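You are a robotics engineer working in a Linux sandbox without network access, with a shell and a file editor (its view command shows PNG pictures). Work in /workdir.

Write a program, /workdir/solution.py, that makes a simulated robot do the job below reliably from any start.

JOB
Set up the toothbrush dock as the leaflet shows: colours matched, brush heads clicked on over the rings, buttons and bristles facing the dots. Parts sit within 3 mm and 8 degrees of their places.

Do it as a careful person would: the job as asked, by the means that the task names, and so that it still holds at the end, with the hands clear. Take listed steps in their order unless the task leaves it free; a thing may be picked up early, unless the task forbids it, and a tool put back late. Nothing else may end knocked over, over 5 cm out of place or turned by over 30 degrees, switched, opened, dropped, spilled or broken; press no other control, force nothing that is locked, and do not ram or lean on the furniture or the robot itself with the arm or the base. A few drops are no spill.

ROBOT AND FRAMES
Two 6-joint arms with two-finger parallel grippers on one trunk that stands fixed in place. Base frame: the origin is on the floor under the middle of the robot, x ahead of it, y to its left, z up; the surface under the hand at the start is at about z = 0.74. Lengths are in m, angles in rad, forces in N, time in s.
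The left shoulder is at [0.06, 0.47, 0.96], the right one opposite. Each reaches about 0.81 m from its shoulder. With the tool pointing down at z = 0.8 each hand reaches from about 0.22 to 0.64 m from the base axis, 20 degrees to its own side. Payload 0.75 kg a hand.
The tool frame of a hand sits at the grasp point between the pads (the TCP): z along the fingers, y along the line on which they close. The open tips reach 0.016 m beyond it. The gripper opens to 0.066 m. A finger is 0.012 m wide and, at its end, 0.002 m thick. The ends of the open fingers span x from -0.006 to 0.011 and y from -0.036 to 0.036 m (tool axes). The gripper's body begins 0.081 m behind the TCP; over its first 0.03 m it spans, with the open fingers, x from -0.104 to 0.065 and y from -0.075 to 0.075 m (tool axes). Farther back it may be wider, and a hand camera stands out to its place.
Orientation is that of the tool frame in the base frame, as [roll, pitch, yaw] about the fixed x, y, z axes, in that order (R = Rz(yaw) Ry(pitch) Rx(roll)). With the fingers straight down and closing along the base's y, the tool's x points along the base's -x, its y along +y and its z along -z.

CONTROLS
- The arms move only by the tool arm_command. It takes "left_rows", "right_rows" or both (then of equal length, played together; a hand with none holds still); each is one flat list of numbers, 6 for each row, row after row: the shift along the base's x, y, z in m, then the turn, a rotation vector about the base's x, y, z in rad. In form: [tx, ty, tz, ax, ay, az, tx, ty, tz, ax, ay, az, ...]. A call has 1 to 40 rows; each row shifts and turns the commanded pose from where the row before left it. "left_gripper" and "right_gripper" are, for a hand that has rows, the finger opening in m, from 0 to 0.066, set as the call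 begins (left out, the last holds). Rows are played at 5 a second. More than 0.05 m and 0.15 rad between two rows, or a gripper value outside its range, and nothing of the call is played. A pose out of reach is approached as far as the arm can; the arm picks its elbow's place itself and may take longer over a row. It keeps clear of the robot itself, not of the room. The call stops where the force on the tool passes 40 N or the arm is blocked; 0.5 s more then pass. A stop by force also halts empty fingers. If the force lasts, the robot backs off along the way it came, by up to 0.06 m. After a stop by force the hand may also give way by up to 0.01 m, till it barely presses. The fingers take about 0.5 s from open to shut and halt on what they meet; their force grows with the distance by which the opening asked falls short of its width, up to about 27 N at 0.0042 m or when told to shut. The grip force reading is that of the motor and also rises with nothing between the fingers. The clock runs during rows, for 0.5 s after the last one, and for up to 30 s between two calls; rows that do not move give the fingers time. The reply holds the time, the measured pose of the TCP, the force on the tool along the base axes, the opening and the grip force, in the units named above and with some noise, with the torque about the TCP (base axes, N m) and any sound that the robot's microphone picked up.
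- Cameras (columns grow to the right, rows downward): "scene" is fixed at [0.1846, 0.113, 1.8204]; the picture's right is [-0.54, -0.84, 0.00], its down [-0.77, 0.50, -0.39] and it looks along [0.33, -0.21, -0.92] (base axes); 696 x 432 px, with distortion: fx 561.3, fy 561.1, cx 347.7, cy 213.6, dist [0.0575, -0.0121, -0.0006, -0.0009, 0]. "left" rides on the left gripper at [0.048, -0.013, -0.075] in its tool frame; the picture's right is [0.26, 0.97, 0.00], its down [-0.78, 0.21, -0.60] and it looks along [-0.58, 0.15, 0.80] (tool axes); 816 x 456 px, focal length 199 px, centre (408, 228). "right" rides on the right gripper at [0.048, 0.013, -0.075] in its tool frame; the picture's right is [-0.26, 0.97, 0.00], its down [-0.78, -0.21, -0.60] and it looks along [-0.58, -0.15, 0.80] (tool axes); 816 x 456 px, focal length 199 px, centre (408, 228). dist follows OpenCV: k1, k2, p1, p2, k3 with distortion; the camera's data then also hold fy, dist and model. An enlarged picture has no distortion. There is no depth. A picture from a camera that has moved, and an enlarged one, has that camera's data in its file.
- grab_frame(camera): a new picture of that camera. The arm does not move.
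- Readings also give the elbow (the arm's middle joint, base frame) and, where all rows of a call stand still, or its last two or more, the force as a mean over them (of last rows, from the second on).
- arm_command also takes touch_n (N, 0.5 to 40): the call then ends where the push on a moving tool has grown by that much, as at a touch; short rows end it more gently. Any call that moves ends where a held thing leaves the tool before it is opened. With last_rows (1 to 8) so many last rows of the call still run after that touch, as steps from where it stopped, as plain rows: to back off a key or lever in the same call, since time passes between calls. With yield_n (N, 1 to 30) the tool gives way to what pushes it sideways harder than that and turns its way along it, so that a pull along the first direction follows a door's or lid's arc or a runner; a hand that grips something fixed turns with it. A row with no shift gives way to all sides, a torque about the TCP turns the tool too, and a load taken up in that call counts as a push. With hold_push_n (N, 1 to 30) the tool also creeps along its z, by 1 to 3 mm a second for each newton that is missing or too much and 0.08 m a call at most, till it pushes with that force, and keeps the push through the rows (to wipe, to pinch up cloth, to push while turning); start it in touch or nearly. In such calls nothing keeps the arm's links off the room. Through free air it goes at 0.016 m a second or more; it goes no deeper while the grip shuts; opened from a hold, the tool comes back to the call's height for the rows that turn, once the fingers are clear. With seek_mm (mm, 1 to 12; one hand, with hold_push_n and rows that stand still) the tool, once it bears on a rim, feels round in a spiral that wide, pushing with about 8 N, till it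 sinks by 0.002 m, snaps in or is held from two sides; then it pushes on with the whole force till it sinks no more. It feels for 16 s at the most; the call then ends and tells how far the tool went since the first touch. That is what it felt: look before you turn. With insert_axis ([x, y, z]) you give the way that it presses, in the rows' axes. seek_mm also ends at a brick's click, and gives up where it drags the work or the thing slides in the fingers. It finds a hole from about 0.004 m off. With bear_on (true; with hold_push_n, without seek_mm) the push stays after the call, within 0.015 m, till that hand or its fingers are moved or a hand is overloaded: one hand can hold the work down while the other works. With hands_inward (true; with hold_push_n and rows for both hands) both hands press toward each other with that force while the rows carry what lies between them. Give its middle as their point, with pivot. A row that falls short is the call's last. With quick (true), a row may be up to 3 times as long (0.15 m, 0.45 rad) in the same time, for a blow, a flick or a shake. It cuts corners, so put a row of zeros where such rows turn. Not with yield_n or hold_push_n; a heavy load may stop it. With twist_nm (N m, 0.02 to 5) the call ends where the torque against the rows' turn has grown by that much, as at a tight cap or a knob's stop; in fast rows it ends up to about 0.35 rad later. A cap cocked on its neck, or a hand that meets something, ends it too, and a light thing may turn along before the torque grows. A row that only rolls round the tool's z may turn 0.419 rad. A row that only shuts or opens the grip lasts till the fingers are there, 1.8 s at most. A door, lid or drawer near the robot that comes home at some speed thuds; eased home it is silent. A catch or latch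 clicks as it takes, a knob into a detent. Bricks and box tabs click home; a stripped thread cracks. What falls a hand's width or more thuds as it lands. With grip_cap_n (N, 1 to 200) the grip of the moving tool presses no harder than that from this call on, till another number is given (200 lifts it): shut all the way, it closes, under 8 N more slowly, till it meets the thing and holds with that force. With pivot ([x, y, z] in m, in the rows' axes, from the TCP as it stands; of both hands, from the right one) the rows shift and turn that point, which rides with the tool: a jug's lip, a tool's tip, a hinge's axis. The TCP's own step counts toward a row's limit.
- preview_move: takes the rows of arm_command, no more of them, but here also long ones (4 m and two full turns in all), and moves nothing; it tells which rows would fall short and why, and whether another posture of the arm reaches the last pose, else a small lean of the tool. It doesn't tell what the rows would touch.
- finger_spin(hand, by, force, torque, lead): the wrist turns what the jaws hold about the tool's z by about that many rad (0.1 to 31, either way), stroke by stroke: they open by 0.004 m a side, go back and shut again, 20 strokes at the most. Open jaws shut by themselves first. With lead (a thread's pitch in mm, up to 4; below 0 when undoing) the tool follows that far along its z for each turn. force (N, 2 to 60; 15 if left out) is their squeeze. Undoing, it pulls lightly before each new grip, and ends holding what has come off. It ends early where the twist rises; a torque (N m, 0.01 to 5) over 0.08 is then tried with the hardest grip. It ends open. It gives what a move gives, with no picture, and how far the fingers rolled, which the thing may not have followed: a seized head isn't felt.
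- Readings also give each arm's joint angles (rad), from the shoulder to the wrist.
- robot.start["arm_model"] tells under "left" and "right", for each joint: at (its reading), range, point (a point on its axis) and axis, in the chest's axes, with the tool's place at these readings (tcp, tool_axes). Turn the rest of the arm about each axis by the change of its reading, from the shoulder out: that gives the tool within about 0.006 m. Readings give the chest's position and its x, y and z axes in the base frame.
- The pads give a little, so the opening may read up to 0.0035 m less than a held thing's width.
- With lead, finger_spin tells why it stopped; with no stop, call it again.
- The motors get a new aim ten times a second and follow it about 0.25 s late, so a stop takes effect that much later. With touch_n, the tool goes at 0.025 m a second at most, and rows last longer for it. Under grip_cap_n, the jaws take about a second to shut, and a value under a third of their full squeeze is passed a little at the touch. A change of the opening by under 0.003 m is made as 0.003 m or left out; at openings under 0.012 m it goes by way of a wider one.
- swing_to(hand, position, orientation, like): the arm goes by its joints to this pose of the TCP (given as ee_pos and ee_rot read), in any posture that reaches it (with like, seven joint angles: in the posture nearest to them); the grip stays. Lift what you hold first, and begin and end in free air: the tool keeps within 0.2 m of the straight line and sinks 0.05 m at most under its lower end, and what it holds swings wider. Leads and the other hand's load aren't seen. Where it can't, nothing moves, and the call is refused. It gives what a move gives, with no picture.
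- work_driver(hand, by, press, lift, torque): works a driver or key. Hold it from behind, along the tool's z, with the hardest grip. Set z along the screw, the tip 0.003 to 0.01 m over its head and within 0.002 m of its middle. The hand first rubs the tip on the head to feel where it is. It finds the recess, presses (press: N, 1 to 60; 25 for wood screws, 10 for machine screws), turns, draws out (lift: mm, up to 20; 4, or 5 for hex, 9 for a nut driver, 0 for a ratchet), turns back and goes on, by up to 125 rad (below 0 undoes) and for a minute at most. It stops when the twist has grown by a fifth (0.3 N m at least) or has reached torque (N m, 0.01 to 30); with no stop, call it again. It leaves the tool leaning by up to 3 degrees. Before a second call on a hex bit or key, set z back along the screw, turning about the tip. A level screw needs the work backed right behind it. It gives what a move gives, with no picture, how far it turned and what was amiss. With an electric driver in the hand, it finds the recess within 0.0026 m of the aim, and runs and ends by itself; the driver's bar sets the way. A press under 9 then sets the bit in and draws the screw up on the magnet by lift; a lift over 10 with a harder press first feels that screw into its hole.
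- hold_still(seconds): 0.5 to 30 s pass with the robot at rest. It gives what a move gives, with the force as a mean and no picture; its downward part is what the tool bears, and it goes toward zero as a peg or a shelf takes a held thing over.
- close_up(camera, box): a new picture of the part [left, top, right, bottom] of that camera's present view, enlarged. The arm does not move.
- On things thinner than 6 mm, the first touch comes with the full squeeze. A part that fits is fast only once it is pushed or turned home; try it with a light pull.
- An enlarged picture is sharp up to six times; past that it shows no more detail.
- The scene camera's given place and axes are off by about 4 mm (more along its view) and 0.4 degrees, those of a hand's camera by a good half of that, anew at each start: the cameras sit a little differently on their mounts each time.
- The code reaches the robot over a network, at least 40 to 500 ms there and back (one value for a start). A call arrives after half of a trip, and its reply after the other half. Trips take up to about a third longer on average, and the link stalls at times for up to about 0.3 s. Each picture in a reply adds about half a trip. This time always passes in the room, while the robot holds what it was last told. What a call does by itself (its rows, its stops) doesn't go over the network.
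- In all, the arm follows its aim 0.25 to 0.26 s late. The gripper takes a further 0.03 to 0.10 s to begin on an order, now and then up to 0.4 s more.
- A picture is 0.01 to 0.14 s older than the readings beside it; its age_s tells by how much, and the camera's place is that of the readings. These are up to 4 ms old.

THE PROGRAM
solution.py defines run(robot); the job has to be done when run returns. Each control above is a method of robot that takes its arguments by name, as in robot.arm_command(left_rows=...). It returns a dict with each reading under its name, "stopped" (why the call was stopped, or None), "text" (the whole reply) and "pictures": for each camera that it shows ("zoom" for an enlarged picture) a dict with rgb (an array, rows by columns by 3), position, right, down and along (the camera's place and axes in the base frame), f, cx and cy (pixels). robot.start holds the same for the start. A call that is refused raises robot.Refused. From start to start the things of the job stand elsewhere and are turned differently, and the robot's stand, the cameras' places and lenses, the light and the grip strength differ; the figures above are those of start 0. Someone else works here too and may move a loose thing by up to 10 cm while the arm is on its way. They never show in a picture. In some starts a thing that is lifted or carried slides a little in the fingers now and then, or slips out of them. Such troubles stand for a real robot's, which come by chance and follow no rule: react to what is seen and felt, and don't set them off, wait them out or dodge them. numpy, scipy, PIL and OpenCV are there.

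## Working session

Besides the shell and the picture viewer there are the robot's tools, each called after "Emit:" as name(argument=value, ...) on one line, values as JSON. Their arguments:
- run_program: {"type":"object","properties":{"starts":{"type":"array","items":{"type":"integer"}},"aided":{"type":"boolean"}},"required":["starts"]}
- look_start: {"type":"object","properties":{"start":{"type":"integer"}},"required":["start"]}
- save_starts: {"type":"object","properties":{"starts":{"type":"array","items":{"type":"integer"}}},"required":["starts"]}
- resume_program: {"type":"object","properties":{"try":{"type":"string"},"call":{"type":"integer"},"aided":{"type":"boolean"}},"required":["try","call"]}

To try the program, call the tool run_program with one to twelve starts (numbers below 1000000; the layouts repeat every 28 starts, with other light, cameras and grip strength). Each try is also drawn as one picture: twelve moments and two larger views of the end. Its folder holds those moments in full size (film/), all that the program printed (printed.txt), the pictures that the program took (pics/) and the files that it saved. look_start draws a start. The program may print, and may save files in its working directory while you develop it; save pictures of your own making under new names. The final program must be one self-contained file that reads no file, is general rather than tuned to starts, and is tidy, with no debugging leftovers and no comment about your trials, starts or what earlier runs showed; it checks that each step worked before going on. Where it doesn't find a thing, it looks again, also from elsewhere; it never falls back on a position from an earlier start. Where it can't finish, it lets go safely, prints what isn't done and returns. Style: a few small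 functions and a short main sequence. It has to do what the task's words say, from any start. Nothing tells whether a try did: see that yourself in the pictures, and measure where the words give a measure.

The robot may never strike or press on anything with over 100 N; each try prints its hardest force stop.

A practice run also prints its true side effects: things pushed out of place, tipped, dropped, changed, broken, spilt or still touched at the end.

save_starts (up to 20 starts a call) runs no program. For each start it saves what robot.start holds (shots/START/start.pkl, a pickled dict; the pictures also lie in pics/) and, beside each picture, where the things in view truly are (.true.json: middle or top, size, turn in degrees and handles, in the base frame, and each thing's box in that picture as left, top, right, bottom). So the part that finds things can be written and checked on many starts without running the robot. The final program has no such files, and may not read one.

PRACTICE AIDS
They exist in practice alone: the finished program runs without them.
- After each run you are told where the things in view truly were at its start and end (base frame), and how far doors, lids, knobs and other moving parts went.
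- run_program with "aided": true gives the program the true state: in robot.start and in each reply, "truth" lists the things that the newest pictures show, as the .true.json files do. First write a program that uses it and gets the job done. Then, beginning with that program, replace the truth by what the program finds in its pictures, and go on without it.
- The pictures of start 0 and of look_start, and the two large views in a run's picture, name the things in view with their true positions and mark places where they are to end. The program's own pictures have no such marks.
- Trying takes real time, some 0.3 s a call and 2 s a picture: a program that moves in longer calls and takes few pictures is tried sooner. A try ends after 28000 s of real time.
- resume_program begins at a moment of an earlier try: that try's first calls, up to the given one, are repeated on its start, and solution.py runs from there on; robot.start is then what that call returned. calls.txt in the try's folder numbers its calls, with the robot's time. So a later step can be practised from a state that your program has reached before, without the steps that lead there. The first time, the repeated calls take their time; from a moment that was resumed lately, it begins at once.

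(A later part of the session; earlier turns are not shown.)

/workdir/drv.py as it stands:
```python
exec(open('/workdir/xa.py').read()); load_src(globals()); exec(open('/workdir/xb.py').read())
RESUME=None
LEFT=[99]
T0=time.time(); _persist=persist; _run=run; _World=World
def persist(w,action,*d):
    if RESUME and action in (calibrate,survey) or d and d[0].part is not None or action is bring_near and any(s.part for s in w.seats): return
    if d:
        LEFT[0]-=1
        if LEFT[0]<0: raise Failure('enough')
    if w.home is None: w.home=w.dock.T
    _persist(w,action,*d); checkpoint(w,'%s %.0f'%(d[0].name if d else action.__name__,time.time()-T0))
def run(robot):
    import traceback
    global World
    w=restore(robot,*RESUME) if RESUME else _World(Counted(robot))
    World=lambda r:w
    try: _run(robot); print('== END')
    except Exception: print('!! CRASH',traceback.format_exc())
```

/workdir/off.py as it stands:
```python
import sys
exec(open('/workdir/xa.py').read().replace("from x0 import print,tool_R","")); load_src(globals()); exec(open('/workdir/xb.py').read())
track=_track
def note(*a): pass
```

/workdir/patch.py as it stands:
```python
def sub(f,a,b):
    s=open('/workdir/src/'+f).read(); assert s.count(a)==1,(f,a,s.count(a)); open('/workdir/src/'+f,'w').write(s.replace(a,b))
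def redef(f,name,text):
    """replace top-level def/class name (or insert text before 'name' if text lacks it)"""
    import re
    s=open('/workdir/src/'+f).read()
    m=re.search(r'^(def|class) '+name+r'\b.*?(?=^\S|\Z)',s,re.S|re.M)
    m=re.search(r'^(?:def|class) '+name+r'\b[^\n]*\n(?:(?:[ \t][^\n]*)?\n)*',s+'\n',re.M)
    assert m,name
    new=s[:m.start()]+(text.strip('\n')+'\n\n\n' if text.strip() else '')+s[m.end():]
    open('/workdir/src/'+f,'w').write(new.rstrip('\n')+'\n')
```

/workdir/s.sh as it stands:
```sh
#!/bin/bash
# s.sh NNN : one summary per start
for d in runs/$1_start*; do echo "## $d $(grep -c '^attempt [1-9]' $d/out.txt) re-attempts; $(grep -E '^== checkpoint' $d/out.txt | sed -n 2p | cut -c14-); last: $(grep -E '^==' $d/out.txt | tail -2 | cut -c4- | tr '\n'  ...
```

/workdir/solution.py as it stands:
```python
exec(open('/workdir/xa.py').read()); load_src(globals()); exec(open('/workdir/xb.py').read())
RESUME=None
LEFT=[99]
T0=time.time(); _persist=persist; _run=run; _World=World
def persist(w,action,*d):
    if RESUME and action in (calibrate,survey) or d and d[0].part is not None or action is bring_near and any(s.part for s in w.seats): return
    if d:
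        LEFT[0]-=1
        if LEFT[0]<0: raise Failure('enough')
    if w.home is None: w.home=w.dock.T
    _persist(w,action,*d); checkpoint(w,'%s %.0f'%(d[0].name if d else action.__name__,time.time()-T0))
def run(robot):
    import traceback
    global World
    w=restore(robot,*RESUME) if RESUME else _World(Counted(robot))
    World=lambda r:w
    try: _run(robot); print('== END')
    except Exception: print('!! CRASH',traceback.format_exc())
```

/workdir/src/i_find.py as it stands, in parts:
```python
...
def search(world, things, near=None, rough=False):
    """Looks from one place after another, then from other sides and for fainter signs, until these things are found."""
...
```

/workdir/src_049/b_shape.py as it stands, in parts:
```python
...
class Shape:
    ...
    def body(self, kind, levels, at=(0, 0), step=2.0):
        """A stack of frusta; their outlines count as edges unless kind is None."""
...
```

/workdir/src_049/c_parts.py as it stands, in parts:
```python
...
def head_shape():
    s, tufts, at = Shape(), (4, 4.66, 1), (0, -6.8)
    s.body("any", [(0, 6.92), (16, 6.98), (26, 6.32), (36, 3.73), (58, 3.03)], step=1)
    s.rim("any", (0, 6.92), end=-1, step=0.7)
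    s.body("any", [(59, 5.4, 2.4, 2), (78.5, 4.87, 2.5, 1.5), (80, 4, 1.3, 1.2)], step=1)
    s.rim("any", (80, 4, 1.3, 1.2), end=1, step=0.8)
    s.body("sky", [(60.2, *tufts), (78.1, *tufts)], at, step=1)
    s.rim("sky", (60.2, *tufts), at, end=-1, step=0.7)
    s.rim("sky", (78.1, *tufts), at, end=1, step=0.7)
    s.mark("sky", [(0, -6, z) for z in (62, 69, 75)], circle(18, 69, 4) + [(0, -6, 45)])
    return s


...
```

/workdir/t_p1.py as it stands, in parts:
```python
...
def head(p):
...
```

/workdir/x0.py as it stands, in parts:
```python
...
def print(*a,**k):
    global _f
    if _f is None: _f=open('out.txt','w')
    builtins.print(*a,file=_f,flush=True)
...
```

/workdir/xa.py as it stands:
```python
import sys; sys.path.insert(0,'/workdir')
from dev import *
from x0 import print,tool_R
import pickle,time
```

```bash
cd /workdir && cat > /tmp/p.py <<'E'
exec(open('patch.py').read())
sub('c_parts.py','''    s.body("any", [(0, 6.92), (16, 6.98), (26, 6.32), (36, 3.73), (58, 3.03)], step=1)
    s.rim("any", (0, 6.92), end=-1, step=0.7)''','''    s.body("any", [(0, 6.8), (16, 6.84), (26, 6.18), (36, 3.68), (58, 2.98)], step=1)
    s.rim("any", (0.9, 6.8), end=-1, step=0.7)''')
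E
python3 /tmp/p.py; cat > t_yaw.py <<'E'
import re,glob,numpy as np
R=[]
for f in sorted(glob.glob('runs/04[2-9]*/out.txt')+glob.glob('runs/05*/out.txt')):
    L=open(f).read().split('\n')
    for i,l in enumerate(L):
        m=re.match(r'>> .* (left|right) .* lean (\d+)',l)
        if m: side,lean=m[1],int(m[2])
        if l.startswith('line up'): lu=float(l.replace(']','').split()[-1])*.0573
        m=re.match(r'placed head \w+ brush head.*\[(.*)\]',l)
        if m:
            dy=re.search(r'dyaw (\S+)',L[i-1]); p=re.search(r'prom (\d+)',L[i-2])
            if not dy or not p: continue
            miss=float(m[1].split()[5])*.0573
            R.append((f[5:-8],L[i-1].split()[0],lean,lu,miss,float(dy[1]),int(p[1]),L[i+1].startswith('==')))
A=np.array([r[2:] for r in R],float); k=A[:,5]>0; e=A[:,2]+A[:,3]
print(len(A),'kept',k.sum(),'true err sd',e[k].std(),'mean',e[k].mean(),'meas err',A[k,3].mean(),A[k,3].std())
print(np.histogram(np.abs(e[k]),np.arange(0,10))[0])
for r,x in sorted(zip(R,e),key=lambda t:-abs(t[1]))[:22]: print(*[('%.1f'%v if isinstance(v,float) else v) for v in r],'true %.1f'%x)
print('corr lineup/true',np.corrcoef(A[k,1],e[k])[0,1])
E
python3 t_yaw.py
```

```text
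166 kept 159 true err sd 1.8909075271994253 mean -0.018317610062893067 meas err 0.20691823899371065 1.5562864805900418
[63 48 31 14  1  0  2  0  0]
050_start174 t252 15 -0.4 20.0 -1.2 57 False true 18.8
049_start152 t398 15 0.2 10.0 -0.6 21 False true 9.4
050_start152 t261 15 -0.2 6.0 2.5 37 False true 8.5
042_start104 t204 30 1.3 -10.0 1.6 55 False true -8.4
043_start138 t211 30 1.6 -4.0 -2.7 50 True true -6.7
050_start174 t196 40 -2.0 -4.0 -2.2 53 True true -6.2
050_start194 t212 30 0.1 6.0 -1.3 69 False true 4.7
050_start194 t221 30 0.4 -0.0 4.7 9 True true 4.7
050_start174 t261 15 2.4 2.1 1.8 57 True true 3.9
042_start100 t261 30 -1.9 0.0 3.7 42 True true 3.7
049_start165 t233 30 0.3 -4.0 0.4 48 True true -3.6
049_start167 t206 15 1.7 -4.0 0.4 50 True true -3.6
043_start114 t221 30 0.9 -4.0 0.4 52 True true -3.6
049_start152 t364 30 2.1 -2.0 -1.6 44 True true -3.6
042_start104 t214 30 -0.3 8.0 -4.4 17 False true 3.6
049_start165 t214 30 -0.7 -4.0 0.4 53 True true -3.6
043_start126 t236 15 -2.4 2.0 1.3 59 True true 3.3
043_start126 t219 30 0.6 0.0 3.3 54 True true 3.3
050_start194 t259 30 0.2 -4.0 0.7 50 True true -3.3
043_start134 t211 15 -0.6 4.0 -0.9 64 True true 3.1
050_start191 t202 15 0.1 2.0 1.1 56 True true 3.1
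049_start141 t207 30 -1.6 -2.0 -1.1 43 True true -3.1
corr lineup/true -0.13058842278907093
```

```bash
cd /workdir && cp drv.py solution.py && python3 -c "exec(open('off.py').read()); print('ok')"
```

```text
ok
```

Emit:
run_program(starts=[196,197,198,199,203,204,205,206,207,210,213,214], aided=true)

```text
start 196: the program ran to its end; ended at 1507 s after 922 calls; force stops 0; side effects: none; picture: runs/051_start196/film.png
truly, at the start (base frame, m): toothbrush dock middle [0.525, -0.069, 0.761], turned 63.0 degrees; teal toothbrush handle middle [0.511, 0.287, 0.82], turned -87.0 degrees; teal marker ring middle [0.523, -0.503, 0.744], turned -129.0 degrees; pink toothbrush handle middle [0.587, 0.181, 0.82], turned -87.0 degrees; pink marker ring middle [0.394, -0.352, 0.749], turned 96.0 degrees; blue toothbrush handle middle [0.517, 0.177, 0.82], turned -87.0 degrees; blue marker ring middle [0.421, -0.321, 0.749], turned -9.0 degrees; yellow toothbrush handle middle [0.581, 0.291, 0.82], turned -87.0 degrees; yellow marker ring middle [0.353, -0.233, 0.744], turned -122.0 degrees; rinse beaker middle [0.604, -0.337, 0.786], turned 3.0 degrees; sand timer middle [0.687, 0.368, 0.78], turned 67.0 degrees; brush head middle [0.51, -0.3, 0.785], turned -90.0 degrees; brush head middle [0.51, -0.344, 0.785], turned -90.0 degrees; brush head middle [0.51, -0.388, 0.785], turned -90.0 degrees; brush head middle [0.51, -0.432, 0.785], turned -90.0 degrees; brush head tray middle [0.507, -0.366, 0.749], turned -90.0 degrees
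truly, at the end (base frame, m): toothbrush dock middle [0.525, -0.069, 0.761], turned 63.0 degrees; teal toothbrush handle middle [0.481, -0.144, 0.837], turned 64.0 degrees; teal marker ring middle [0.481, -0.143, 0.891], turned 172.0 degrees; pink toothbrush handle middle [0.501, -0.104, 0.837], turned 63.0 degrees; pink marker ring middle [0.501, -0.105, 0.891], turned -161.0 degrees; blue toothbrush handle middle [0.521, -0.065, 0.837], turned 63.0 degrees; blue marker ring middle [0.521, -0.065, 0.891], turned 116.0 degrees; yellow toothbrush handle middle [0.54, -0.026, 0.837], turned 64.0 degrees; yellow marker ring middle [0.54, -0.026, 0.891], turned 117.0 degrees; rinse beaker middle [0.574, 0.029, 0.803], turned -39.0 degrees; sand timer middle [0.463, -0.179, 0.802], turned 131.0 degrees; brush head middle [0.542, -0.027, 0.935], turned 62.0 degrees; brush head middle [0.522, -0.066, 0.935], turned 64.0 degrees; brush head middle [0.503, -0.105, 0.936], turned 63.0 degrees; brush head middle [0.483, -0.144, 0.935], turned 63.0 degrees; brush head tray middle [0.506, -0.366, 0.749], turned -90.0 degrees

start 197: the program ran to its end; ended at 1245 s after 908 calls; force stops 0; side effects: none; picture: runs/051_start197/film.png
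truly, at the start (base frame, m): toothbrush dock middle [0.475, -0.089, 0.761], turned -1.0 degrees; teal toothbrush handle middle [0.503, 0.267, 0.82], turned -94.0 degrees; teal marker ring middle [0.353, -0.318, 0.744], turned -164.0 degrees; pink toothbrush handle middle [0.566, 0.153, 0.82], turned -94.0 degrees; pink marker ring middle [0.561, -0.358, 0.749], turned -68.0 degrees; blue toothbrush handle middle [0.496, 0.158, 0.82], turned -94.0 degrees; blue marker ring middle [0.525, -0.227, 0.744], turned -141.0 degrees; yellow toothbrush handle middle [0.573, 0.263, 0.82], turned -94.0 degrees; yellow marker ring middle [0.349, -0.425, 0.744], turned -149.0 degrees; rinse beaker middle [0.638, -0.224, 0.781], turned 120.0 degrees; sand timer middle [0.43, 0.295, 0.785], turned 29.0 degrees; brush head middle [0.518, -0.299, 0.785], turned -90.0 degrees; brush head middle [0.518, -0.343, 0.785], turned -90.0 degrees; brush head middle [0.518, -0.387, 0.785], turned -90.0 degrees; brush head middle [0.518, -0.431, 0.785], turned -90.0 degrees; brush head tray middle [0.515, -0.365, 0.749], turned -90.0 degrees
truly, at the end (base frame, m): toothbrush dock middle [0.475, -0.089, 0.761], turned -1.0 degrees; teal toothbrush handle middle [0.389, -0.081, 0.837], turned -2.0 degrees; teal marker ring middle [0.389, -0.081, 0.891], turned 86.0 degrees; pink toothbrush handle middle [0.433, -0.082, 0.837], turned -1.0 degrees; pink marker ring middle [0.433, -0.082, 0.891], turned 172.0 degrees; blue toothbrush handle middle [0.477, -0.083, 0.837], turned -1.0 degrees; blue marker ring middle [0.477, -0.083, 0.891], turned -65.0 degrees; yellow toothbrush handle middle [0.521, -0.084, 0.837], turned -1.0 degrees; yellow marker ring middle [0.521, -0.084, 0.891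], turned 147.0 degrees; rinse beaker middle [0.585, -0.092, 0.803], turned -137.0 degrees; sand timer middle [0.349, -0.08, 0.802], turned -110.0 degrees; brush head middle [0.521, -0.086, 0.935], turned -2.0 degrees; brush head middle [0.477, -0.085, 0.935], turned -1.0 degrees; brush head middle [0.433, -0.084, 0.935], turned -1.0 degrees; brush head middle [0.389, -0.083, 0.935], turned -2.0 degrees; brush head tray middle [0.515, -0.365, 0.749], turned -90.0 degrees

start 198: the program ran to its end; ended at 1303 s after 799 calls; force stops 0; side effects: none; picture: runs/051_start198/film.png
truly, at the start (base frame, m): toothbrush dock middle [0.492, -0.039, 0.761], turned -26.0 degrees; teal toothbrush handle middle [0.474, 0.287, 0.82], turned -81.0 degrees; teal marker ring middle [0.341, -0.5, 0.744], turned 22.0 degrees; pink toothbrush handle middle [0.559, 0.189, 0.82], turned -81.0 degrees; pink marker ring middle [0.473, -0.452, 0.749], turned -179.0 degrees; blue toothbrush handle middle [0.49, 0.178, 0.82], turned -81.0 degrees; blue marker ring middle [0.414, -0.222, 0.744], turned 24.0 degrees; yellow toothbrush handle middle [0.543, 0.297, 0.82], turned -81.0 degrees; yellow marker ring middle [0.431, -0.507, 0.744], turned 56.0 degrees; rinse beaker middle [0.698, -0.272, 0.781], turned -99.0 degrees; sand timer middle [0.364, 0.204, 0.785], turned -96.0 degrees; brush head middle [0.518, -0.299, 0.785], turned -90.0 degrees; brush head middle [0.518, -0.343, 0.785], turned -90.0 degrees; brush head middle [0.518, -0.387, 0.785], turned -90.0 degrees; brush head middle [0.518, -0.431, 0.785], turned -90.0 degrees; brush head tray middle [0.515, -0.365, 0.749], turned -90.0 degrees
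truly, at the end (base frame, m): toothbrush dock middle [0.492, -0.039, 0.761], turned -26.0 degrees; teal toothbrush handle middle [0.418, 0.005, 0.837], turned -27.0 degrees; teal marker ring middle [0.418, 0.005, 0.891], turned -34.0 degrees; pink toothbrush handle middle [0.457, -0.015, 0.837], turned -26.0 degrees; pink marker ring middle [0.457, -0.015, 0.891], turned 138.0 degrees; blue toothbrush handle middle [0.497, -0.034, 0.837], turned -27.0 degrees; blue marker ring middle [0.496, -0.034, 0.891], turned 158.0 degrees; yellow toothbrush handle middle [0.536, -0.054, 0.837], turned -26.0 degrees; yellow marker ring middle [0.536, -0.054, 0.891], turned -30.0 degrees; rinse beaker middle [0.591, -0.088, 0.803], turned -20.0 degrees; sand timer middle [0.382, 0.023, 0.802], turned 178.0 degrees; brush head middle [0.535, -0.056, 0.935], turned -27.0 degrees; brush head middle [0.496, -0.036, 0.935], turned -27.0 degrees; brush head middle [0.456, -0.017, 0.935], turned -29.0 degrees; brush head middle [0.417, 0.003, 0.935], turned -27.0 degrees; brush head tray middle [0.521, -0.362, 0.749], turned -90.0 degrees

start 199: the program ran to its end; ended at 1223 s after 779 calls; force stops 0; side effects: none; picture: runs/051_start199/film.png
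truly, at the start (base frame, m): toothbrush dock middle [0.447, -0.095, 0.761], turned -7.0 degrees; teal toothbrush handle middle [0.427, 0.335, 0.82], turned -87.0 degrees; teal marker ring middle [0.64, -0.491, 0.744], turned -81.0 degrees; pink toothbrush handle middle [0.504, 0.229, 0.82], turned -87.0 degrees; pink marker ring middle [0.296, -0.422, 0.744], turned -124.0 degrees; blue toothbrush handle middle [0.434, 0.225, 0.82], turned -87.0 degrees; blue marker ring middle [0.327, -0.266, 0.744], turned -148.0 degrees; yellow toothbrush handle middle [0.497, 0.339, 0.82], turned -87.0 degrees; yellow marker ring middle [0.43, -0.451, 0.749], turned 12.0 degrees; rinse beaker middle [0.549, -0.305, 0.786], turned 98.0 degrees; sand timer middle [0.318, 0.121, 0.78], turned -66.0 degrees; brush head middle [0.468, -0.299, 0.785], turned -90.0 degrees; brush head middle [0.468, -0.343, 0.785], turned -90.0 degrees; brush head middle [0.468, -0.387, 0.785], turned -90.0 degrees; brush head middle [0.468, -0.431, 0.785], turned -90.0 degrees; brush head tray middle [0.465, -0.365, 0.749], turned -90.0 degrees
truly, at the end (base frame, m): toothbrush dock middle [0.447, -0.095, 0.761], turned -7.0 degrees; teal toothbrush handle middle [0.362, -0.078, 0.837], turned -7.0 degrees; teal marker ring middle [0.362, -0.078, 0.891], turned -42.0 degrees; pink toothbrush handle middle [0.406, -0.083, 0.837], turned -7.0 degrees; pink marker ring middle [0.406, -0.083, 0.891], turned 140.0 degrees; blue toothbrush handle middle [0.449, -0.089, 0.837], turned -6.0 degrees; blue marker ring middle [0.449, -0.088, 0.891], turned -101.0 degrees; yellow toothbrush handle middle [0.493, -0.094, 0.837], turned -6.0 degrees; yellow marker ring middle [0.493, -0.094, 0.891],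 turned -39.0 degrees; rinse beaker middle [0.556, -0.108, 0.803], turned 94.0 degrees; sand timer middle [0.323, -0.073, 0.802], turned 63.0 degrees; brush head middle [0.493, -0.096, 0.935], turned -7.0 degrees; brush head middle [0.449, -0.091, 0.935], turned -8.0 degrees; brush head middle [0.405, -0.085, 0.935], turned -6.0 degrees; brush head middle [0.362, -0.08, 0.935], turned -6.0 degrees; brush head tray middle [0.466, -0.364, 0.749], turned -90.0 degrees

start 203: the program ran to its end; ended at 1103 s after 714 calls; force stops 0; side effects: none; picture: runs/051_start203/film.png
truly, at the start (base frame, m): toothbrush dock middle [0.472, -0.016, 0.761], turned 36.0 degrees; teal toothbrush handle middle [0.458, 0.319, 0.82], turned -91.0 degrees; teal marker ring middle [0.504, -0.403, 0.749], turned -100.0 degrees; pink toothbrush handle middle [0.527, 0.209, 0.82], turned -90.0 degrees; pink marker ring middle [0.547, -0.432, 0.749], turned -14.0 degrees; blue toothbrush handle middle [0.457, 0.209, 0.82], turned -90.0 degrees; blue marker ring middle [0.513, -0.231, 0.744], turned 124.0 degrees; yellow toothbrush handle middle [0.528, 0.319, 0.82], turned -91.0 degrees; yellow marker ring middle [0.433, -0.398, 0.749], turned -35.0 degrees; rinse beaker middle [0.636, -0.342, 0.781], turned -91.0 degrees; sand timer middle [0.356, 0.098, 0.75], turned 157.0 degrees; brush head middle [0.468, -0.299, 0.785], turned -90.0 degrees; brush head middle [0.468, -0.343, 0.785], turned -90.0 degrees; brush head middle [0.468, -0.387, 0.785], turned -90.0 degrees; brush head middle [0.468, -0.431, 0.785], turned -90.0 degrees; brush head tray middle [0.465, -0.365, 0.749], turned -90.0 degrees
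truly, at the end (base frame, m): toothbrush dock middle [0.472, -0.016, 0.761], turned 36.0 degrees; teal toothbrush handle middle [0.399, -0.062, 0.837], turned 36.0 degrees; teal marker ring middle [0.399, -0.062, 0.891], turned 161.0 degrees; pink toothbrush handle middle [0.435, -0.036, 0.837], turned 37.0 degrees; pink marker ring middle [0.434, -0.036, 0.891], turned -55.0 degrees; blue toothbrush handle middle [0.47, -0.01, 0.837], turned 36.0 degrees; blue marker ring middle [0.47, -0.011, 0.891], turned -137.0 degrees; yellow toothbrush handle middle [0.506, 0.016, 0.837], turned 34.0 degrees; yellow marker ring middle [0.506, 0.016, 0.891], turned 58.0 degrees; rinse beaker middle [0.562, 0.049, 0.803], turned -24.0 degrees; sand timer middle [0.367, -0.086, 0.802], turned 111.0 degrees; brush head middle [0.507, 0.014, 0.935], turned 37.0 degrees; brush head middle [0.472, -0.012, 0.935], turned 37.0 degrees; brush head middle [0.436, -0.038, 0.935], turned 36.0 degrees; brush head middle [0.401, -0.064, 0.935], turned 38.0 degrees; brush head tray middle [0.465, -0.366, 0.749], turned -90.0 degrees

start 204: the program ran to its end; ended at 1384 s after 772 calls; force stops 0; side effects: none; picture: runs/051_start204/film.png
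truly, at the start (base frame, m): toothbrush dock middle [0.495, 0.061, 0.761], turned 3.0 degrees; teal toothbrush handle middle [0.458, 0.301, 0.82], turned -86.0 degrees; teal marker ring middle [0.384, -0.39, 0.749], turned -178.0 degrees; pink toothbrush handle middle [0.536, 0.196, 0.82], turned -86.0 degrees; pink marker ring middle [0.312, -0.385, 0.744], turned 7.0 degrees; blue toothbrush handle middle [0.466, 0.191, 0.82], turned -86.0 degrees; blue marker ring middle [0.529, -0.236, 0.744], turned 110.0 degrees; yellow toothbrush handle middle [0.528, 0.306, 0.82], turned -86.0 degrees; yellow marker ring middle [0.428, -0.431, 0.749], turned 37.0 degrees; rinse beaker middle [0.569, -0.407, 0.786], turned -47.0 degrees; sand timer middle [0.429, 0.258, 0.785], turned 30.0 degrees; brush head middle [0.472, -0.305, 0.785], turned -91.0 degrees; brush head middle [0.471, -0.349, 0.785], turned -91.0 degrees; brush head middle [0.471, -0.393, 0.785], turned -91.0 degrees; brush head middle [0.47, -0.437, 0.785], turned -91.0 degrees; brush head tray middle [0.468, -0.371, 0.749], turned -91.0 degrees
truly, at the end (base frame, m): toothbrush dock middle [0.467, 0.039, 0.761], turned 0.0 degrees; teal toothbrush handle middle [0.381, 0.045, 0.837], turned -1.0 degrees; teal marker ring middle [0.381, 0.046, 0.891], turned -43.0 degrees; pink toothbrush handle middle [0.425, 0.045, 0.837], turned 0.0 degrees; pink marker ring middle [0.425, 0.045, 0.891], turned 139.0 degrees; blue toothbrush handle middle [0.469, 0.045, 0.837], turned -1.0 degrees; blue marker ring middle [0.469, 0.045, 0.891], turned -164.0 degrees; yellow toothbrush handle middle [0.513, 0.045, 0.837], turned 0.0 degrees; yellow marker ring middle [0.513, 0.045, 0.891], turned 7.0 degrees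; rinse beaker middle [0.577, 0.039, 0.803], turned -52.0 degrees; sand timer middle [0.342, 0.046, 0.802], turned -33.0 degrees; brush head middle [0.513, 0.043, 0.935], turned -1.0 degrees; brush head middle [0.469, 0.043, 0.935], turned -2.0 degrees; brush head middle [0.425, 0.043, 0.935], turned -2.0 degrees; brush head middle [0.381, 0.043, 0.935], turned 3.0 degrees; brush head tray middle [0.472, -0.369, 0.749], turned -90.0 degrees

start 205: the program ran to its end; ended at 1178 s after 765 calls; force stops 0; side effects: none; picture: runs/051_start205/film.png
truly, at the start (base frame, m): toothbrush dock middle [0.458, -0.053, 0.761], turned 15.0 degrees; teal toothbrush handle middle [0.459, 0.327, 0.82], turned -94.0 degrees; teal marker ring middle [0.403, -0.386, 0.749], turned 92.0 degrees; pink toothbrush handle middle [0.52, 0.212, 0.82], turned -94.0 degrees; pink marker ring middle [0.544, -0.428, 0.749], turned -47.0 degrees; blue toothbrush handle middle [0.451, 0.218, 0.82], turned -94.0 degrees; blue marker ring middle [0.404, -0.271, 0.749], turned 148.0 degrees; yellow toothbrush handle middle [0.529, 0.322, 0.82], turned -94.0 degrees; yellow marker ring middle [0.425, -0.427, 0.749], turned 80.0 degrees; rinse beaker middle [0.586, -0.326, 0.786], turned 163.0 degrees; sand timer middle [0.451, 0.13, 0.78], turned 12.0 degrees; brush head middle [0.51, -0.299, 0.785], turned -92.0 degrees; brush head middle [0.509, -0.343, 0.785], turned -92.0 degrees; brush head middle [0.508, -0.387, 0.785], turned -92.0 degrees; brush head middle [0.507, -0.431, 0.785], turned -92.0 degrees; brush head tray middle [0.505, -0.365, 0.749], turned -92.0 degrees
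truly, at the end (base frame, m): toothbrush dock middle [0.458, -0.053, 0.761], turned 15.0 degrees; teal toothbrush handle middle [0.373, -0.069, 0.837], turned 15.0 degrees; teal marker ring middle [0.373, -0.07, 0.891], turned 8.0 degrees; pink toothbrush handle middle [0.416, -0.058, 0.837], turned 15.0 degrees; pink marker ring middle [0.416, -0.058, 0.891], turned -153.0 degrees; blue toothbrush handle middle [0.458, -0.046, 0.837], turned 15.0 degrees; blue marker ring middle [0.458, -0.047, 0.891], turned 120.0 degrees; yellow toothbrush handle middle [0.501, -0.035, 0.837], turned 13.0 degrees; yellow marker ring middle [0.501, -0.035, 0.891], turned 23.0 degrees; rinse beaker middle [0.563, -0.024, 0.803], turned 15.0 degrees; sand timer middle [0.335, -0.08, 0.802], turned -49.0 degrees; brush head middle [0.501, -0.037, 0.935], turned 17.0 degrees; brush head middle [0.459, -0.048, 0.936], turned 15.0 degrees; brush head middle [0.416, -0.06, 0.936], turned 16.0 degrees; brush head middle [0.374, -0.071, 0.936], turned 16.0 degrees; brush head tray middle [0.507, -0.364, 0.749], turned -91.0 degrees

start 206: the program ran to its end; ended at 1573 s after 798 calls; force stops 0; side effects: none; picture: runs/051_start206/film.png
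truly, at the start (base frame, m): toothbrush dock middle [0.53, -0.058, 0.761], turned -105.0 degrees; teal toothbrush handle middle [0.422, 0.291, 0.82], turned -93.0 degrees; teal marker ring middle [0.429, -0.348, 0.749], turned -172.0 degrees; pink toothbrush handle middle [0.487, 0.178, 0.82], turned -93.0 degrees; pink marker ring middle [0.297, -0.408, 0.744], turned -36.0 degrees; blue toothbrush handle middle [0.417, 0.181, 0.82], turned -93.0 degrees; blue marker ring middle [0.32, -0.133, 0.744], turned -157.0 degrees; yellow toothbrush handle middle [0.492, 0.288, 0.82], turned -93.0 degrees; yellow marker ring middle [0.311, -0.498, 0.744], turned -31.0 degrees; rinse beaker middle [0.636, -0.341, 0.781], turned 12.0 degrees; sand timer middle [0.454, 0.383, 0.78], turned -9.0 degrees; brush head middle [0.468, -0.299, 0.785], turned -90.0 degrees; brush head middle [0.468, -0.343, 0.785], turned -90.0 degrees; brush head middle [0.468, -0.387, 0.785], turned -90.0 degrees; brush head middle [0.468, -0.431, 0.785], turned -90.0 degrees; brush head tray middle [0.465, -0.365, 0.749], turned -90.0 degrees
truly, at the end (base frame, m): toothbrush dock middle [0.53, -0.058, 0.761], turned -105.0 degrees; teal toothbrush handle middle [0.559, 0.024, 0.837], turned -105.0 degrees; teal marker ring middle [0.559, 0.023, 0.891], turned -82.0 degrees; pink toothbrush handle middle [0.547, -0.019, 0.837], turned -105.0 degrees; pink marker ring middle [0.547, -0.019, 0.891], turned -117.0 degrees; blue toothbrush handle middle [0.536, -0.062, 0.837], turned -105.0 degrees; blue marker ring middle [0.536, -0.062, 0.891], turned 68.0 degrees; yellow toothbrush handle middle [0.524, -0.104, 0.837], turned -105.0 degrees; yellow marker ring middle [0.524, -0.104,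 0.891], turned 118.0 degrees; rinse beaker middle [0.502, -0.163, 0.803], turned 50.0 degrees; sand timer middle [0.569, 0.062, 0.802], turned 168.0 degrees; brush head middle [0.522, -0.103, 0.935], turned -104.0 degrees; brush head middle [0.534, -0.061, 0.935], turned -105.0 degrees; brush head middle [0.545, -0.018, 0.935], turned -106.0 degrees; brush head middle [0.557, 0.024, 0.935], turned -106.0 degrees; brush head tray middle [0.466, -0.369, 0.749], turned -89.0 degrees

start 207: the program ran to its end; ended at 1515 s after 915 calls; force stops 0; side effects: none; picture: runs/051_start207/film.png
truly, at the start (base frame, m): toothbrush dock middle [0.389, -0.06, 0.761], turned 53.0 degrees; teal toothbrush handle middle [0.437, 0.286, 0.82], turned -89.0 degrees; teal marker ring middle [0.388, -0.505, 0.744], turned 6.0 degrees; pink toothbrush handle middle [0.508, 0.177, 0.82], turned -89.0 degrees; pink marker ring middle [0.515, -0.428, 0.749], turned -159.0 degrees; blue toothbrush handle middle [0.439, 0.176, 0.82], turned -89.0 degrees; blue marker ring middle [0.413, -0.254, 0.744], turned -109.0 degrees; yellow toothbrush handle middle [0.507, 0.287, 0.82], turned -89.0 degrees; yellow marker ring middle [0.509, -0.46, 0.749], turned 108.0 degrees; rinse beaker middle [0.553, -0.339, 0.786], turned -163.0 degrees; sand timer middle [0.395, 0.239, 0.785], turned -33.0 degrees; brush head middle [0.457, -0.303, 0.785], turned -89.0 degrees; brush head middle [0.458, -0.347, 0.785], turned -89.0 degrees; brush head middle [0.459, -0.391, 0.785], turned -89.0 degrees; brush head middle [0.46, -0.435, 0.785], turned -89.0 degrees; brush head tray middle [0.456, -0.369, 0.749], turned -89.0 degrees
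truly, at the end (base frame, m): toothbrush dock middle [0.389, -0.06, 0.761], turned 53.0 degrees; teal toothbrush handle middle [0.333, -0.125, 0.837], turned 53.0 degrees; teal marker ring middle [0.333, -0.125, 0.891], turned -47.0 degrees; pink toothbrush handle middle [0.359, -0.09, 0.837], turned 53.0 degrees; pink marker ring middle [0.359, -0.089, 0.891], turned -67.0 degrees; blue toothbrush handle middle [0.385, -0.054, 0.837], turned 53.0 degrees; blue marker ring middle [0.386, -0.054, 0.891], turned 29.0 degrees; yellow toothbrush handle middle [0.412, -0.019, 0.837], turned 53.0 degrees; yellow marker ring middle [0.412, -0.019, 0.891], turned -62.0 degrees; rinse beaker middle [0.454, 0.029, 0.803], turned 73.0 degrees; sand timer middle [0.309, -0.157, 0.802], turned 83.0 degrees; brush head middle [0.413, -0.02, 0.936], turned 54.0 degrees; brush head middle [0.387, -0.056, 0.935], turned 55.0 degrees; brush head middle [0.361, -0.091, 0.936], turned 53.0 degrees; brush head middle [0.335, -0.126, 0.935], turned 53.0 degrees; brush head tray middle [0.458, -0.368, 0.749], turned -89.0 degrees

start 210: the program ran to its end; ended at 1453 s after 814 calls; force stops 0; side effects: none; picture: runs/051_start210/film.png
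truly, at the start (base frame, m): toothbrush dock middle [0.439, -0.07, 0.761], turned 24.0 degrees; teal toothbrush handle middle [0.47, 0.37, 0.82], turned -90.0 degrees; teal marker ring middle [0.512, -0.388, 0.749], turned 88.0 degrees; pink toothbrush handle middle [0.54, 0.26, 0.82], turned -90.0 degrees; pink marker ring middle [0.333, -0.458, 0.744], turned -108.0 degrees; blue toothbrush handle middle [0.47, 0.26, 0.82], turned -90.0 degrees; blue marker ring middle [0.346, -0.241, 0.749], turned -115.0 degrees; yellow toothbrush handle middle [0.54, 0.37, 0.82], turned -90.0 degrees; yellow marker ring middle [0.599, -0.453, 0.744], turned -75.0 degrees; rinse beaker middle [0.636, -0.346, 0.781], turned 130.0 degrees; sand timer middle [0.461, 0.172, 0.78], turned -179.0 degrees; brush head middle [0.445, -0.242, 0.785], turned -92.0 degrees; brush head middle [0.444, -0.286, 0.785], turned -92.0 degrees; brush head middle [0.442, -0.33, 0.785], turned -92.0 degrees; brush head middle [0.441, -0.374, 0.785], turned -92.0 degrees; brush head tray middle [0.44, -0.308, 0.749], turned -92.0 degrees
truly, at the end (base frame, m): toothbrush dock middle [0.439, -0.07, 0.761], turned 24.0 degrees; teal toothbrush handle middle [0.357, -0.099, 0.837], turned 23.0 degrees; teal marker ring middle [0.357, -0.099, 0.891], turned 37.0 degrees; pink toothbrush handle middle [0.398, -0.081, 0.837], turned 23.0 degrees; pink marker ring middle [0.397, -0.081, 0.891], turned 36.0 degrees; blue toothbrush handle middle [0.438, -0.064, 0.837], turned 24.0 degrees; blue marker ring middle [0.438, -0.064, 0.891], turned -169.0 degrees; yellow toothbrush handle middle [0.478, -0.046, 0.837], turned 24.0 degrees; yellow marker ring middle [0.478, -0.046, 0.891], turned -83.0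 degrees; rinse beaker middle [0.54, -0.026, 0.803], turned 170.0 degrees; sand timer middle [0.321, -0.115, 0.802], turned 105.0 degrees; brush head middle [0.479, -0.048, 0.935], turned 25.0 degrees; brush head middle [0.439, -0.066, 0.936], turned 24.0 degrees; brush head middle [0.398, -0.083, 0.935], turned 26.0 degrees; brush head middle [0.358, -0.101, 0.935], turned 22.0 degrees; brush head tray middle [0.441, -0.309, 0.749], turned -91.0 degrees

start 213: the program ran to its end; ended at 1392 s after 772 calls; force stops 0; side effects: none; picture: runs/051_start213/film.png
truly, at the start (base frame, m): toothbrush dock middle [0.454, -0.063, 0.761], turned -175.0 degrees; teal toothbrush handle middle [0.455, 0.254, 0.82], turned -105.0 degrees; teal marker ring middle [0.522, -0.424, 0.749], turned -84.0 degrees; pink toothbrush handle middle [0.494, 0.129, 0.82], turned -105.0 degrees; pink marker ring middle [0.504, -0.5, 0.744], turned 128.0 degrees; blue toothbrush handle middle [0.426, 0.147, 0.82], turned -105.0 degrees; blue marker ring middle [0.363, -0.318, 0.749], turned 158.0 degrees; yellow toothbrush handle middle [0.523, 0.236, 0.82], turned -105.0 degrees; yellow marker ring middle [0.306, -0.244, 0.744], turned -90.0 degrees; rinse beaker middle [0.631, -0.355, 0.781], turned -100.0 degrees; sand timer middle [0.412, 0.298, 0.785], turned 10.0 degrees; brush head middle [0.468, -0.299, 0.785], turned -90.0 degrees; brush head middle [0.468, -0.343, 0.785], turned -90.0 degrees; brush head middle [0.468, -0.387, 0.785], turned -90.0 degrees; brush head middle [0.468, -0.431, 0.785], turned -90.0 degrees; brush head tray middle [0.465, -0.365, 0.749], turned -90.0 degrees
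truly, at the end (base frame, m): toothbrush dock middle [0.421, -0.081, 0.761], turned 173.0 degrees; teal toothbrush handle middle [0.506, -0.098, 0.837], turned 171.0 degrees; teal marker ring middle [0.505, -0.098, 0.891], turned -152.0 degrees; pink toothbrush handle middle [0.462, -0.092, 0.837], turned 173.0 degrees; pink marker ring middle [0.462, -0.092, 0.891], turned 63.0 degrees; blue toothbrush handle middle [0.418, -0.087, 0.837], turned 172.0 degrees; blue marker ring middle [0.418, -0.087, 0.891], turned 52.0 degrees; yellow toothbrush handle middle [0.375, -0.081, 0.837], turned 172.0 degrees; yellow marker ring middle [0.375, -0.082, 0.891], turned 39.0 degrees; rinse beaker middle [0.313, -0.067, 0.803], turned -165.0 degrees; sand timer middle [0.546, -0.102, 0.802], turned -44.0 degrees; brush head middle [0.375, -0.079, 0.935], turned 174.0 degrees; brush head middle [0.419, -0.085, 0.935], turned 171.0 degrees; brush head middle [0.462, -0.09, 0.935], turned 172.0 degrees; brush head middle [0.506, -0.096, 0.935], turned 172.0 degrees; brush head tray middle [0.465, -0.364, 0.749], turned -90.0 degrees

start 214: the program ran to its end; ended at 1153 s after 783 calls; force stops 0; side effects: none; picture: runs/051_start214/film.png
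truly, at the start (base frame, m): toothbrush dock middle [0.542, 0.032, 0.761], turned -2.0 degrees; teal toothbrush handle middle [0.492, 0.323, 0.82], turned -93.0 degrees; teal marker ring middle [0.428, -0.478, 0.749], turned 37.0 degrees; pink toothbrush handle middle [0.556, 0.209, 0.82], turned -93.0 degrees; pink marker ring middle [0.374, -0.355, 0.744], turned -109.0 degrees; blue toothbrush handle middle [0.486, 0.213, 0.82], turned -93.0 degrees; blue marker ring middle [0.427, -0.241, 0.744], turned 43.0 degrees; yellow toothbrush handle middle [0.562, 0.319, 0.82], turned -93.0 degrees; yellow marker ring middle [0.589, -0.447, 0.749], turned -18.0 degrees; rinse beaker middle [0.691, -0.326, 0.781], turned 27.0 degrees; sand timer middle [0.456, 0.131, 0.78], turned -179.0 degrees; brush head middle [0.538, -0.321, 0.785], turned -90.0 degrees; brush head middle [0.538, -0.365, 0.785], turned -90.0 degrees; brush head middle [0.539, -0.409, 0.785], turned -90.0 degrees; brush head middle [0.539, -0.453, 0.785], turned -90.0 degrees; handle tray middle [0.484, 0.268, 0.748], turned -93.0 degrees
truly, at the end (base frame, m): toothbrush dock middle [0.508, 0.032, 0.761], turned 13.0 degrees; teal toothbrush handle middle [0.423, 0.018, 0.837], turned 12.0 degrees; teal marker ring middle [0.423, 0.018, 0.891], turned 7.0 degrees; pink toothbrush handle middle [0.466, 0.029, 0.837], turned 14.0 degrees; pink marker ring middle [0.466, 0.029, 0.891], turned 161.0 degrees; blue toothbrush handle middle [0.509, 0.039, 0.837], turned 12.0 degrees; blue marker ring middle [0.508, 0.038, 0.891], turned 149.0 degrees; yellow toothbrush handle middle [0.551, 0.049, 0.837], turned 13.0 degrees; yellow marker ring middle [0.552, 0.049, 0.891], turned -70.0 degrees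; rinse beaker middle [0.616, 0.057, 0.803], turned -41.0 degrees; sand timer middle [0.384, 0.009, 0.802], turned -47.0 degrees; brush head middle [0.552, 0.047, 0.935], turned 13.0 degrees; brush head middle [0.509, 0.036, 0.935], turned 13.0 degrees; brush head middle [0.467, 0.027, 0.935], turned 17.0 degrees; brush head middle [0.423, 0.016, 0.935], turned 16.0 degrees; brush head tray middle [0.535, -0.387, 0.749], turned -90.0 degrees
```

```bash
cd /workdir; ./s.sh 051 | cut -c1-170; python3 build.py
```

```text
## runs/051_start196 1 re-attempts;  162 survey 549; last: checkpoint 921 timer 2918 END  The dock is set up. 
## runs/051_start197 9 re-attempts;  102 survey 325; last: checkpoint 907 timer 2351 END  The dock is set up. 
      1 Trying again: the timer has slid in the fingers
## runs/051_start198 7 re-attempts;  93 survey 313; last: checkpoint 798 timer 2132 END  The dock is set up. 
      1 Trying again: the yellow handle has slid in the fingers
      1 Trying again: the head does not sit right
## runs/051_start199 2 re-attempts;  133 survey 594; last: checkpoint 778 timer 2272 END  The dock is set up. 
## runs/051_start203 0 re-attempts;  95 survey 314; last: checkpoint 713 timer 2173 END  The dock is set up. 
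      1 Trying again: the timer is not where it was
## runs/051_start204 2 re-attempts;  150 survey 462; last: checkpoint 771 timer 2021 END  The dock is set up. 
      1 >> drag 1000.0277777777778 5.255670720785959 left [ 2.  6. 22.] [ -28.7  -16.6    0.    -0.    -0.  -261.8] lean 20
## runs/051_start205 0 re-attempts;  92 survey 324; last: checkpoint 764 timer 2176 END  The dock is set up. 
      2 Trying again: the yellow handle has slid in the fingers
## runs/051_start206 2 re-attempts;  126 survey 442; last: checkpoint 797 beaker 2752 END  The dock is set up. 
## runs/051_start207 2 re-attempts;  225 survey 889; last: checkpoint 914 timer 2625 END  The dock is set up. 
      1 Trying again: the pink ring does not sit right
## runs/051_start210 1 re-attempts;  97 survey 383; last: checkpoint 813 timer 2453 END  The dock is set up. 
      1 Trying again: the teal handle has slid in the fingers
      1 Trying again: the beaker has slid in the fingers
      7 Trying again: the dock is not where it was
      1 Trying again: the beaker has slid in the fingers
## runs/051_start213 1 re-attempts;  92 survey 283; last: checkpoint 771 beaker 2276 END  The dock is set up. 
      1 >> drag 16.122038460017787 4.178228260995374 right [ 2.  6. 22.] [ -31.8  -15.4    0.     0.    -0.  -261.8] lean 20
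## runs/051_start214 1 re-attempts;  88 survey 308; last: checkpoint 782 timer 1929 END  The dock is set up. 
      1 >> drag 1000.0277777777778 6.139589569695066 left [ 2.  6. 22.] [-36.9  -1.2   0.    0.   -0.  261.8] lean 20
      1 >> drag 1000.0277777777778 5.378087133116687 left [ 2.  6. 22.] [ -4.4  -3.7   0.    0.    0.  270.9] lean 20
      1 Trying again: the tray's rim is in the way
      1 Trying again: the head did not click on
unused local proposals score
1956 lines; longest 150
```

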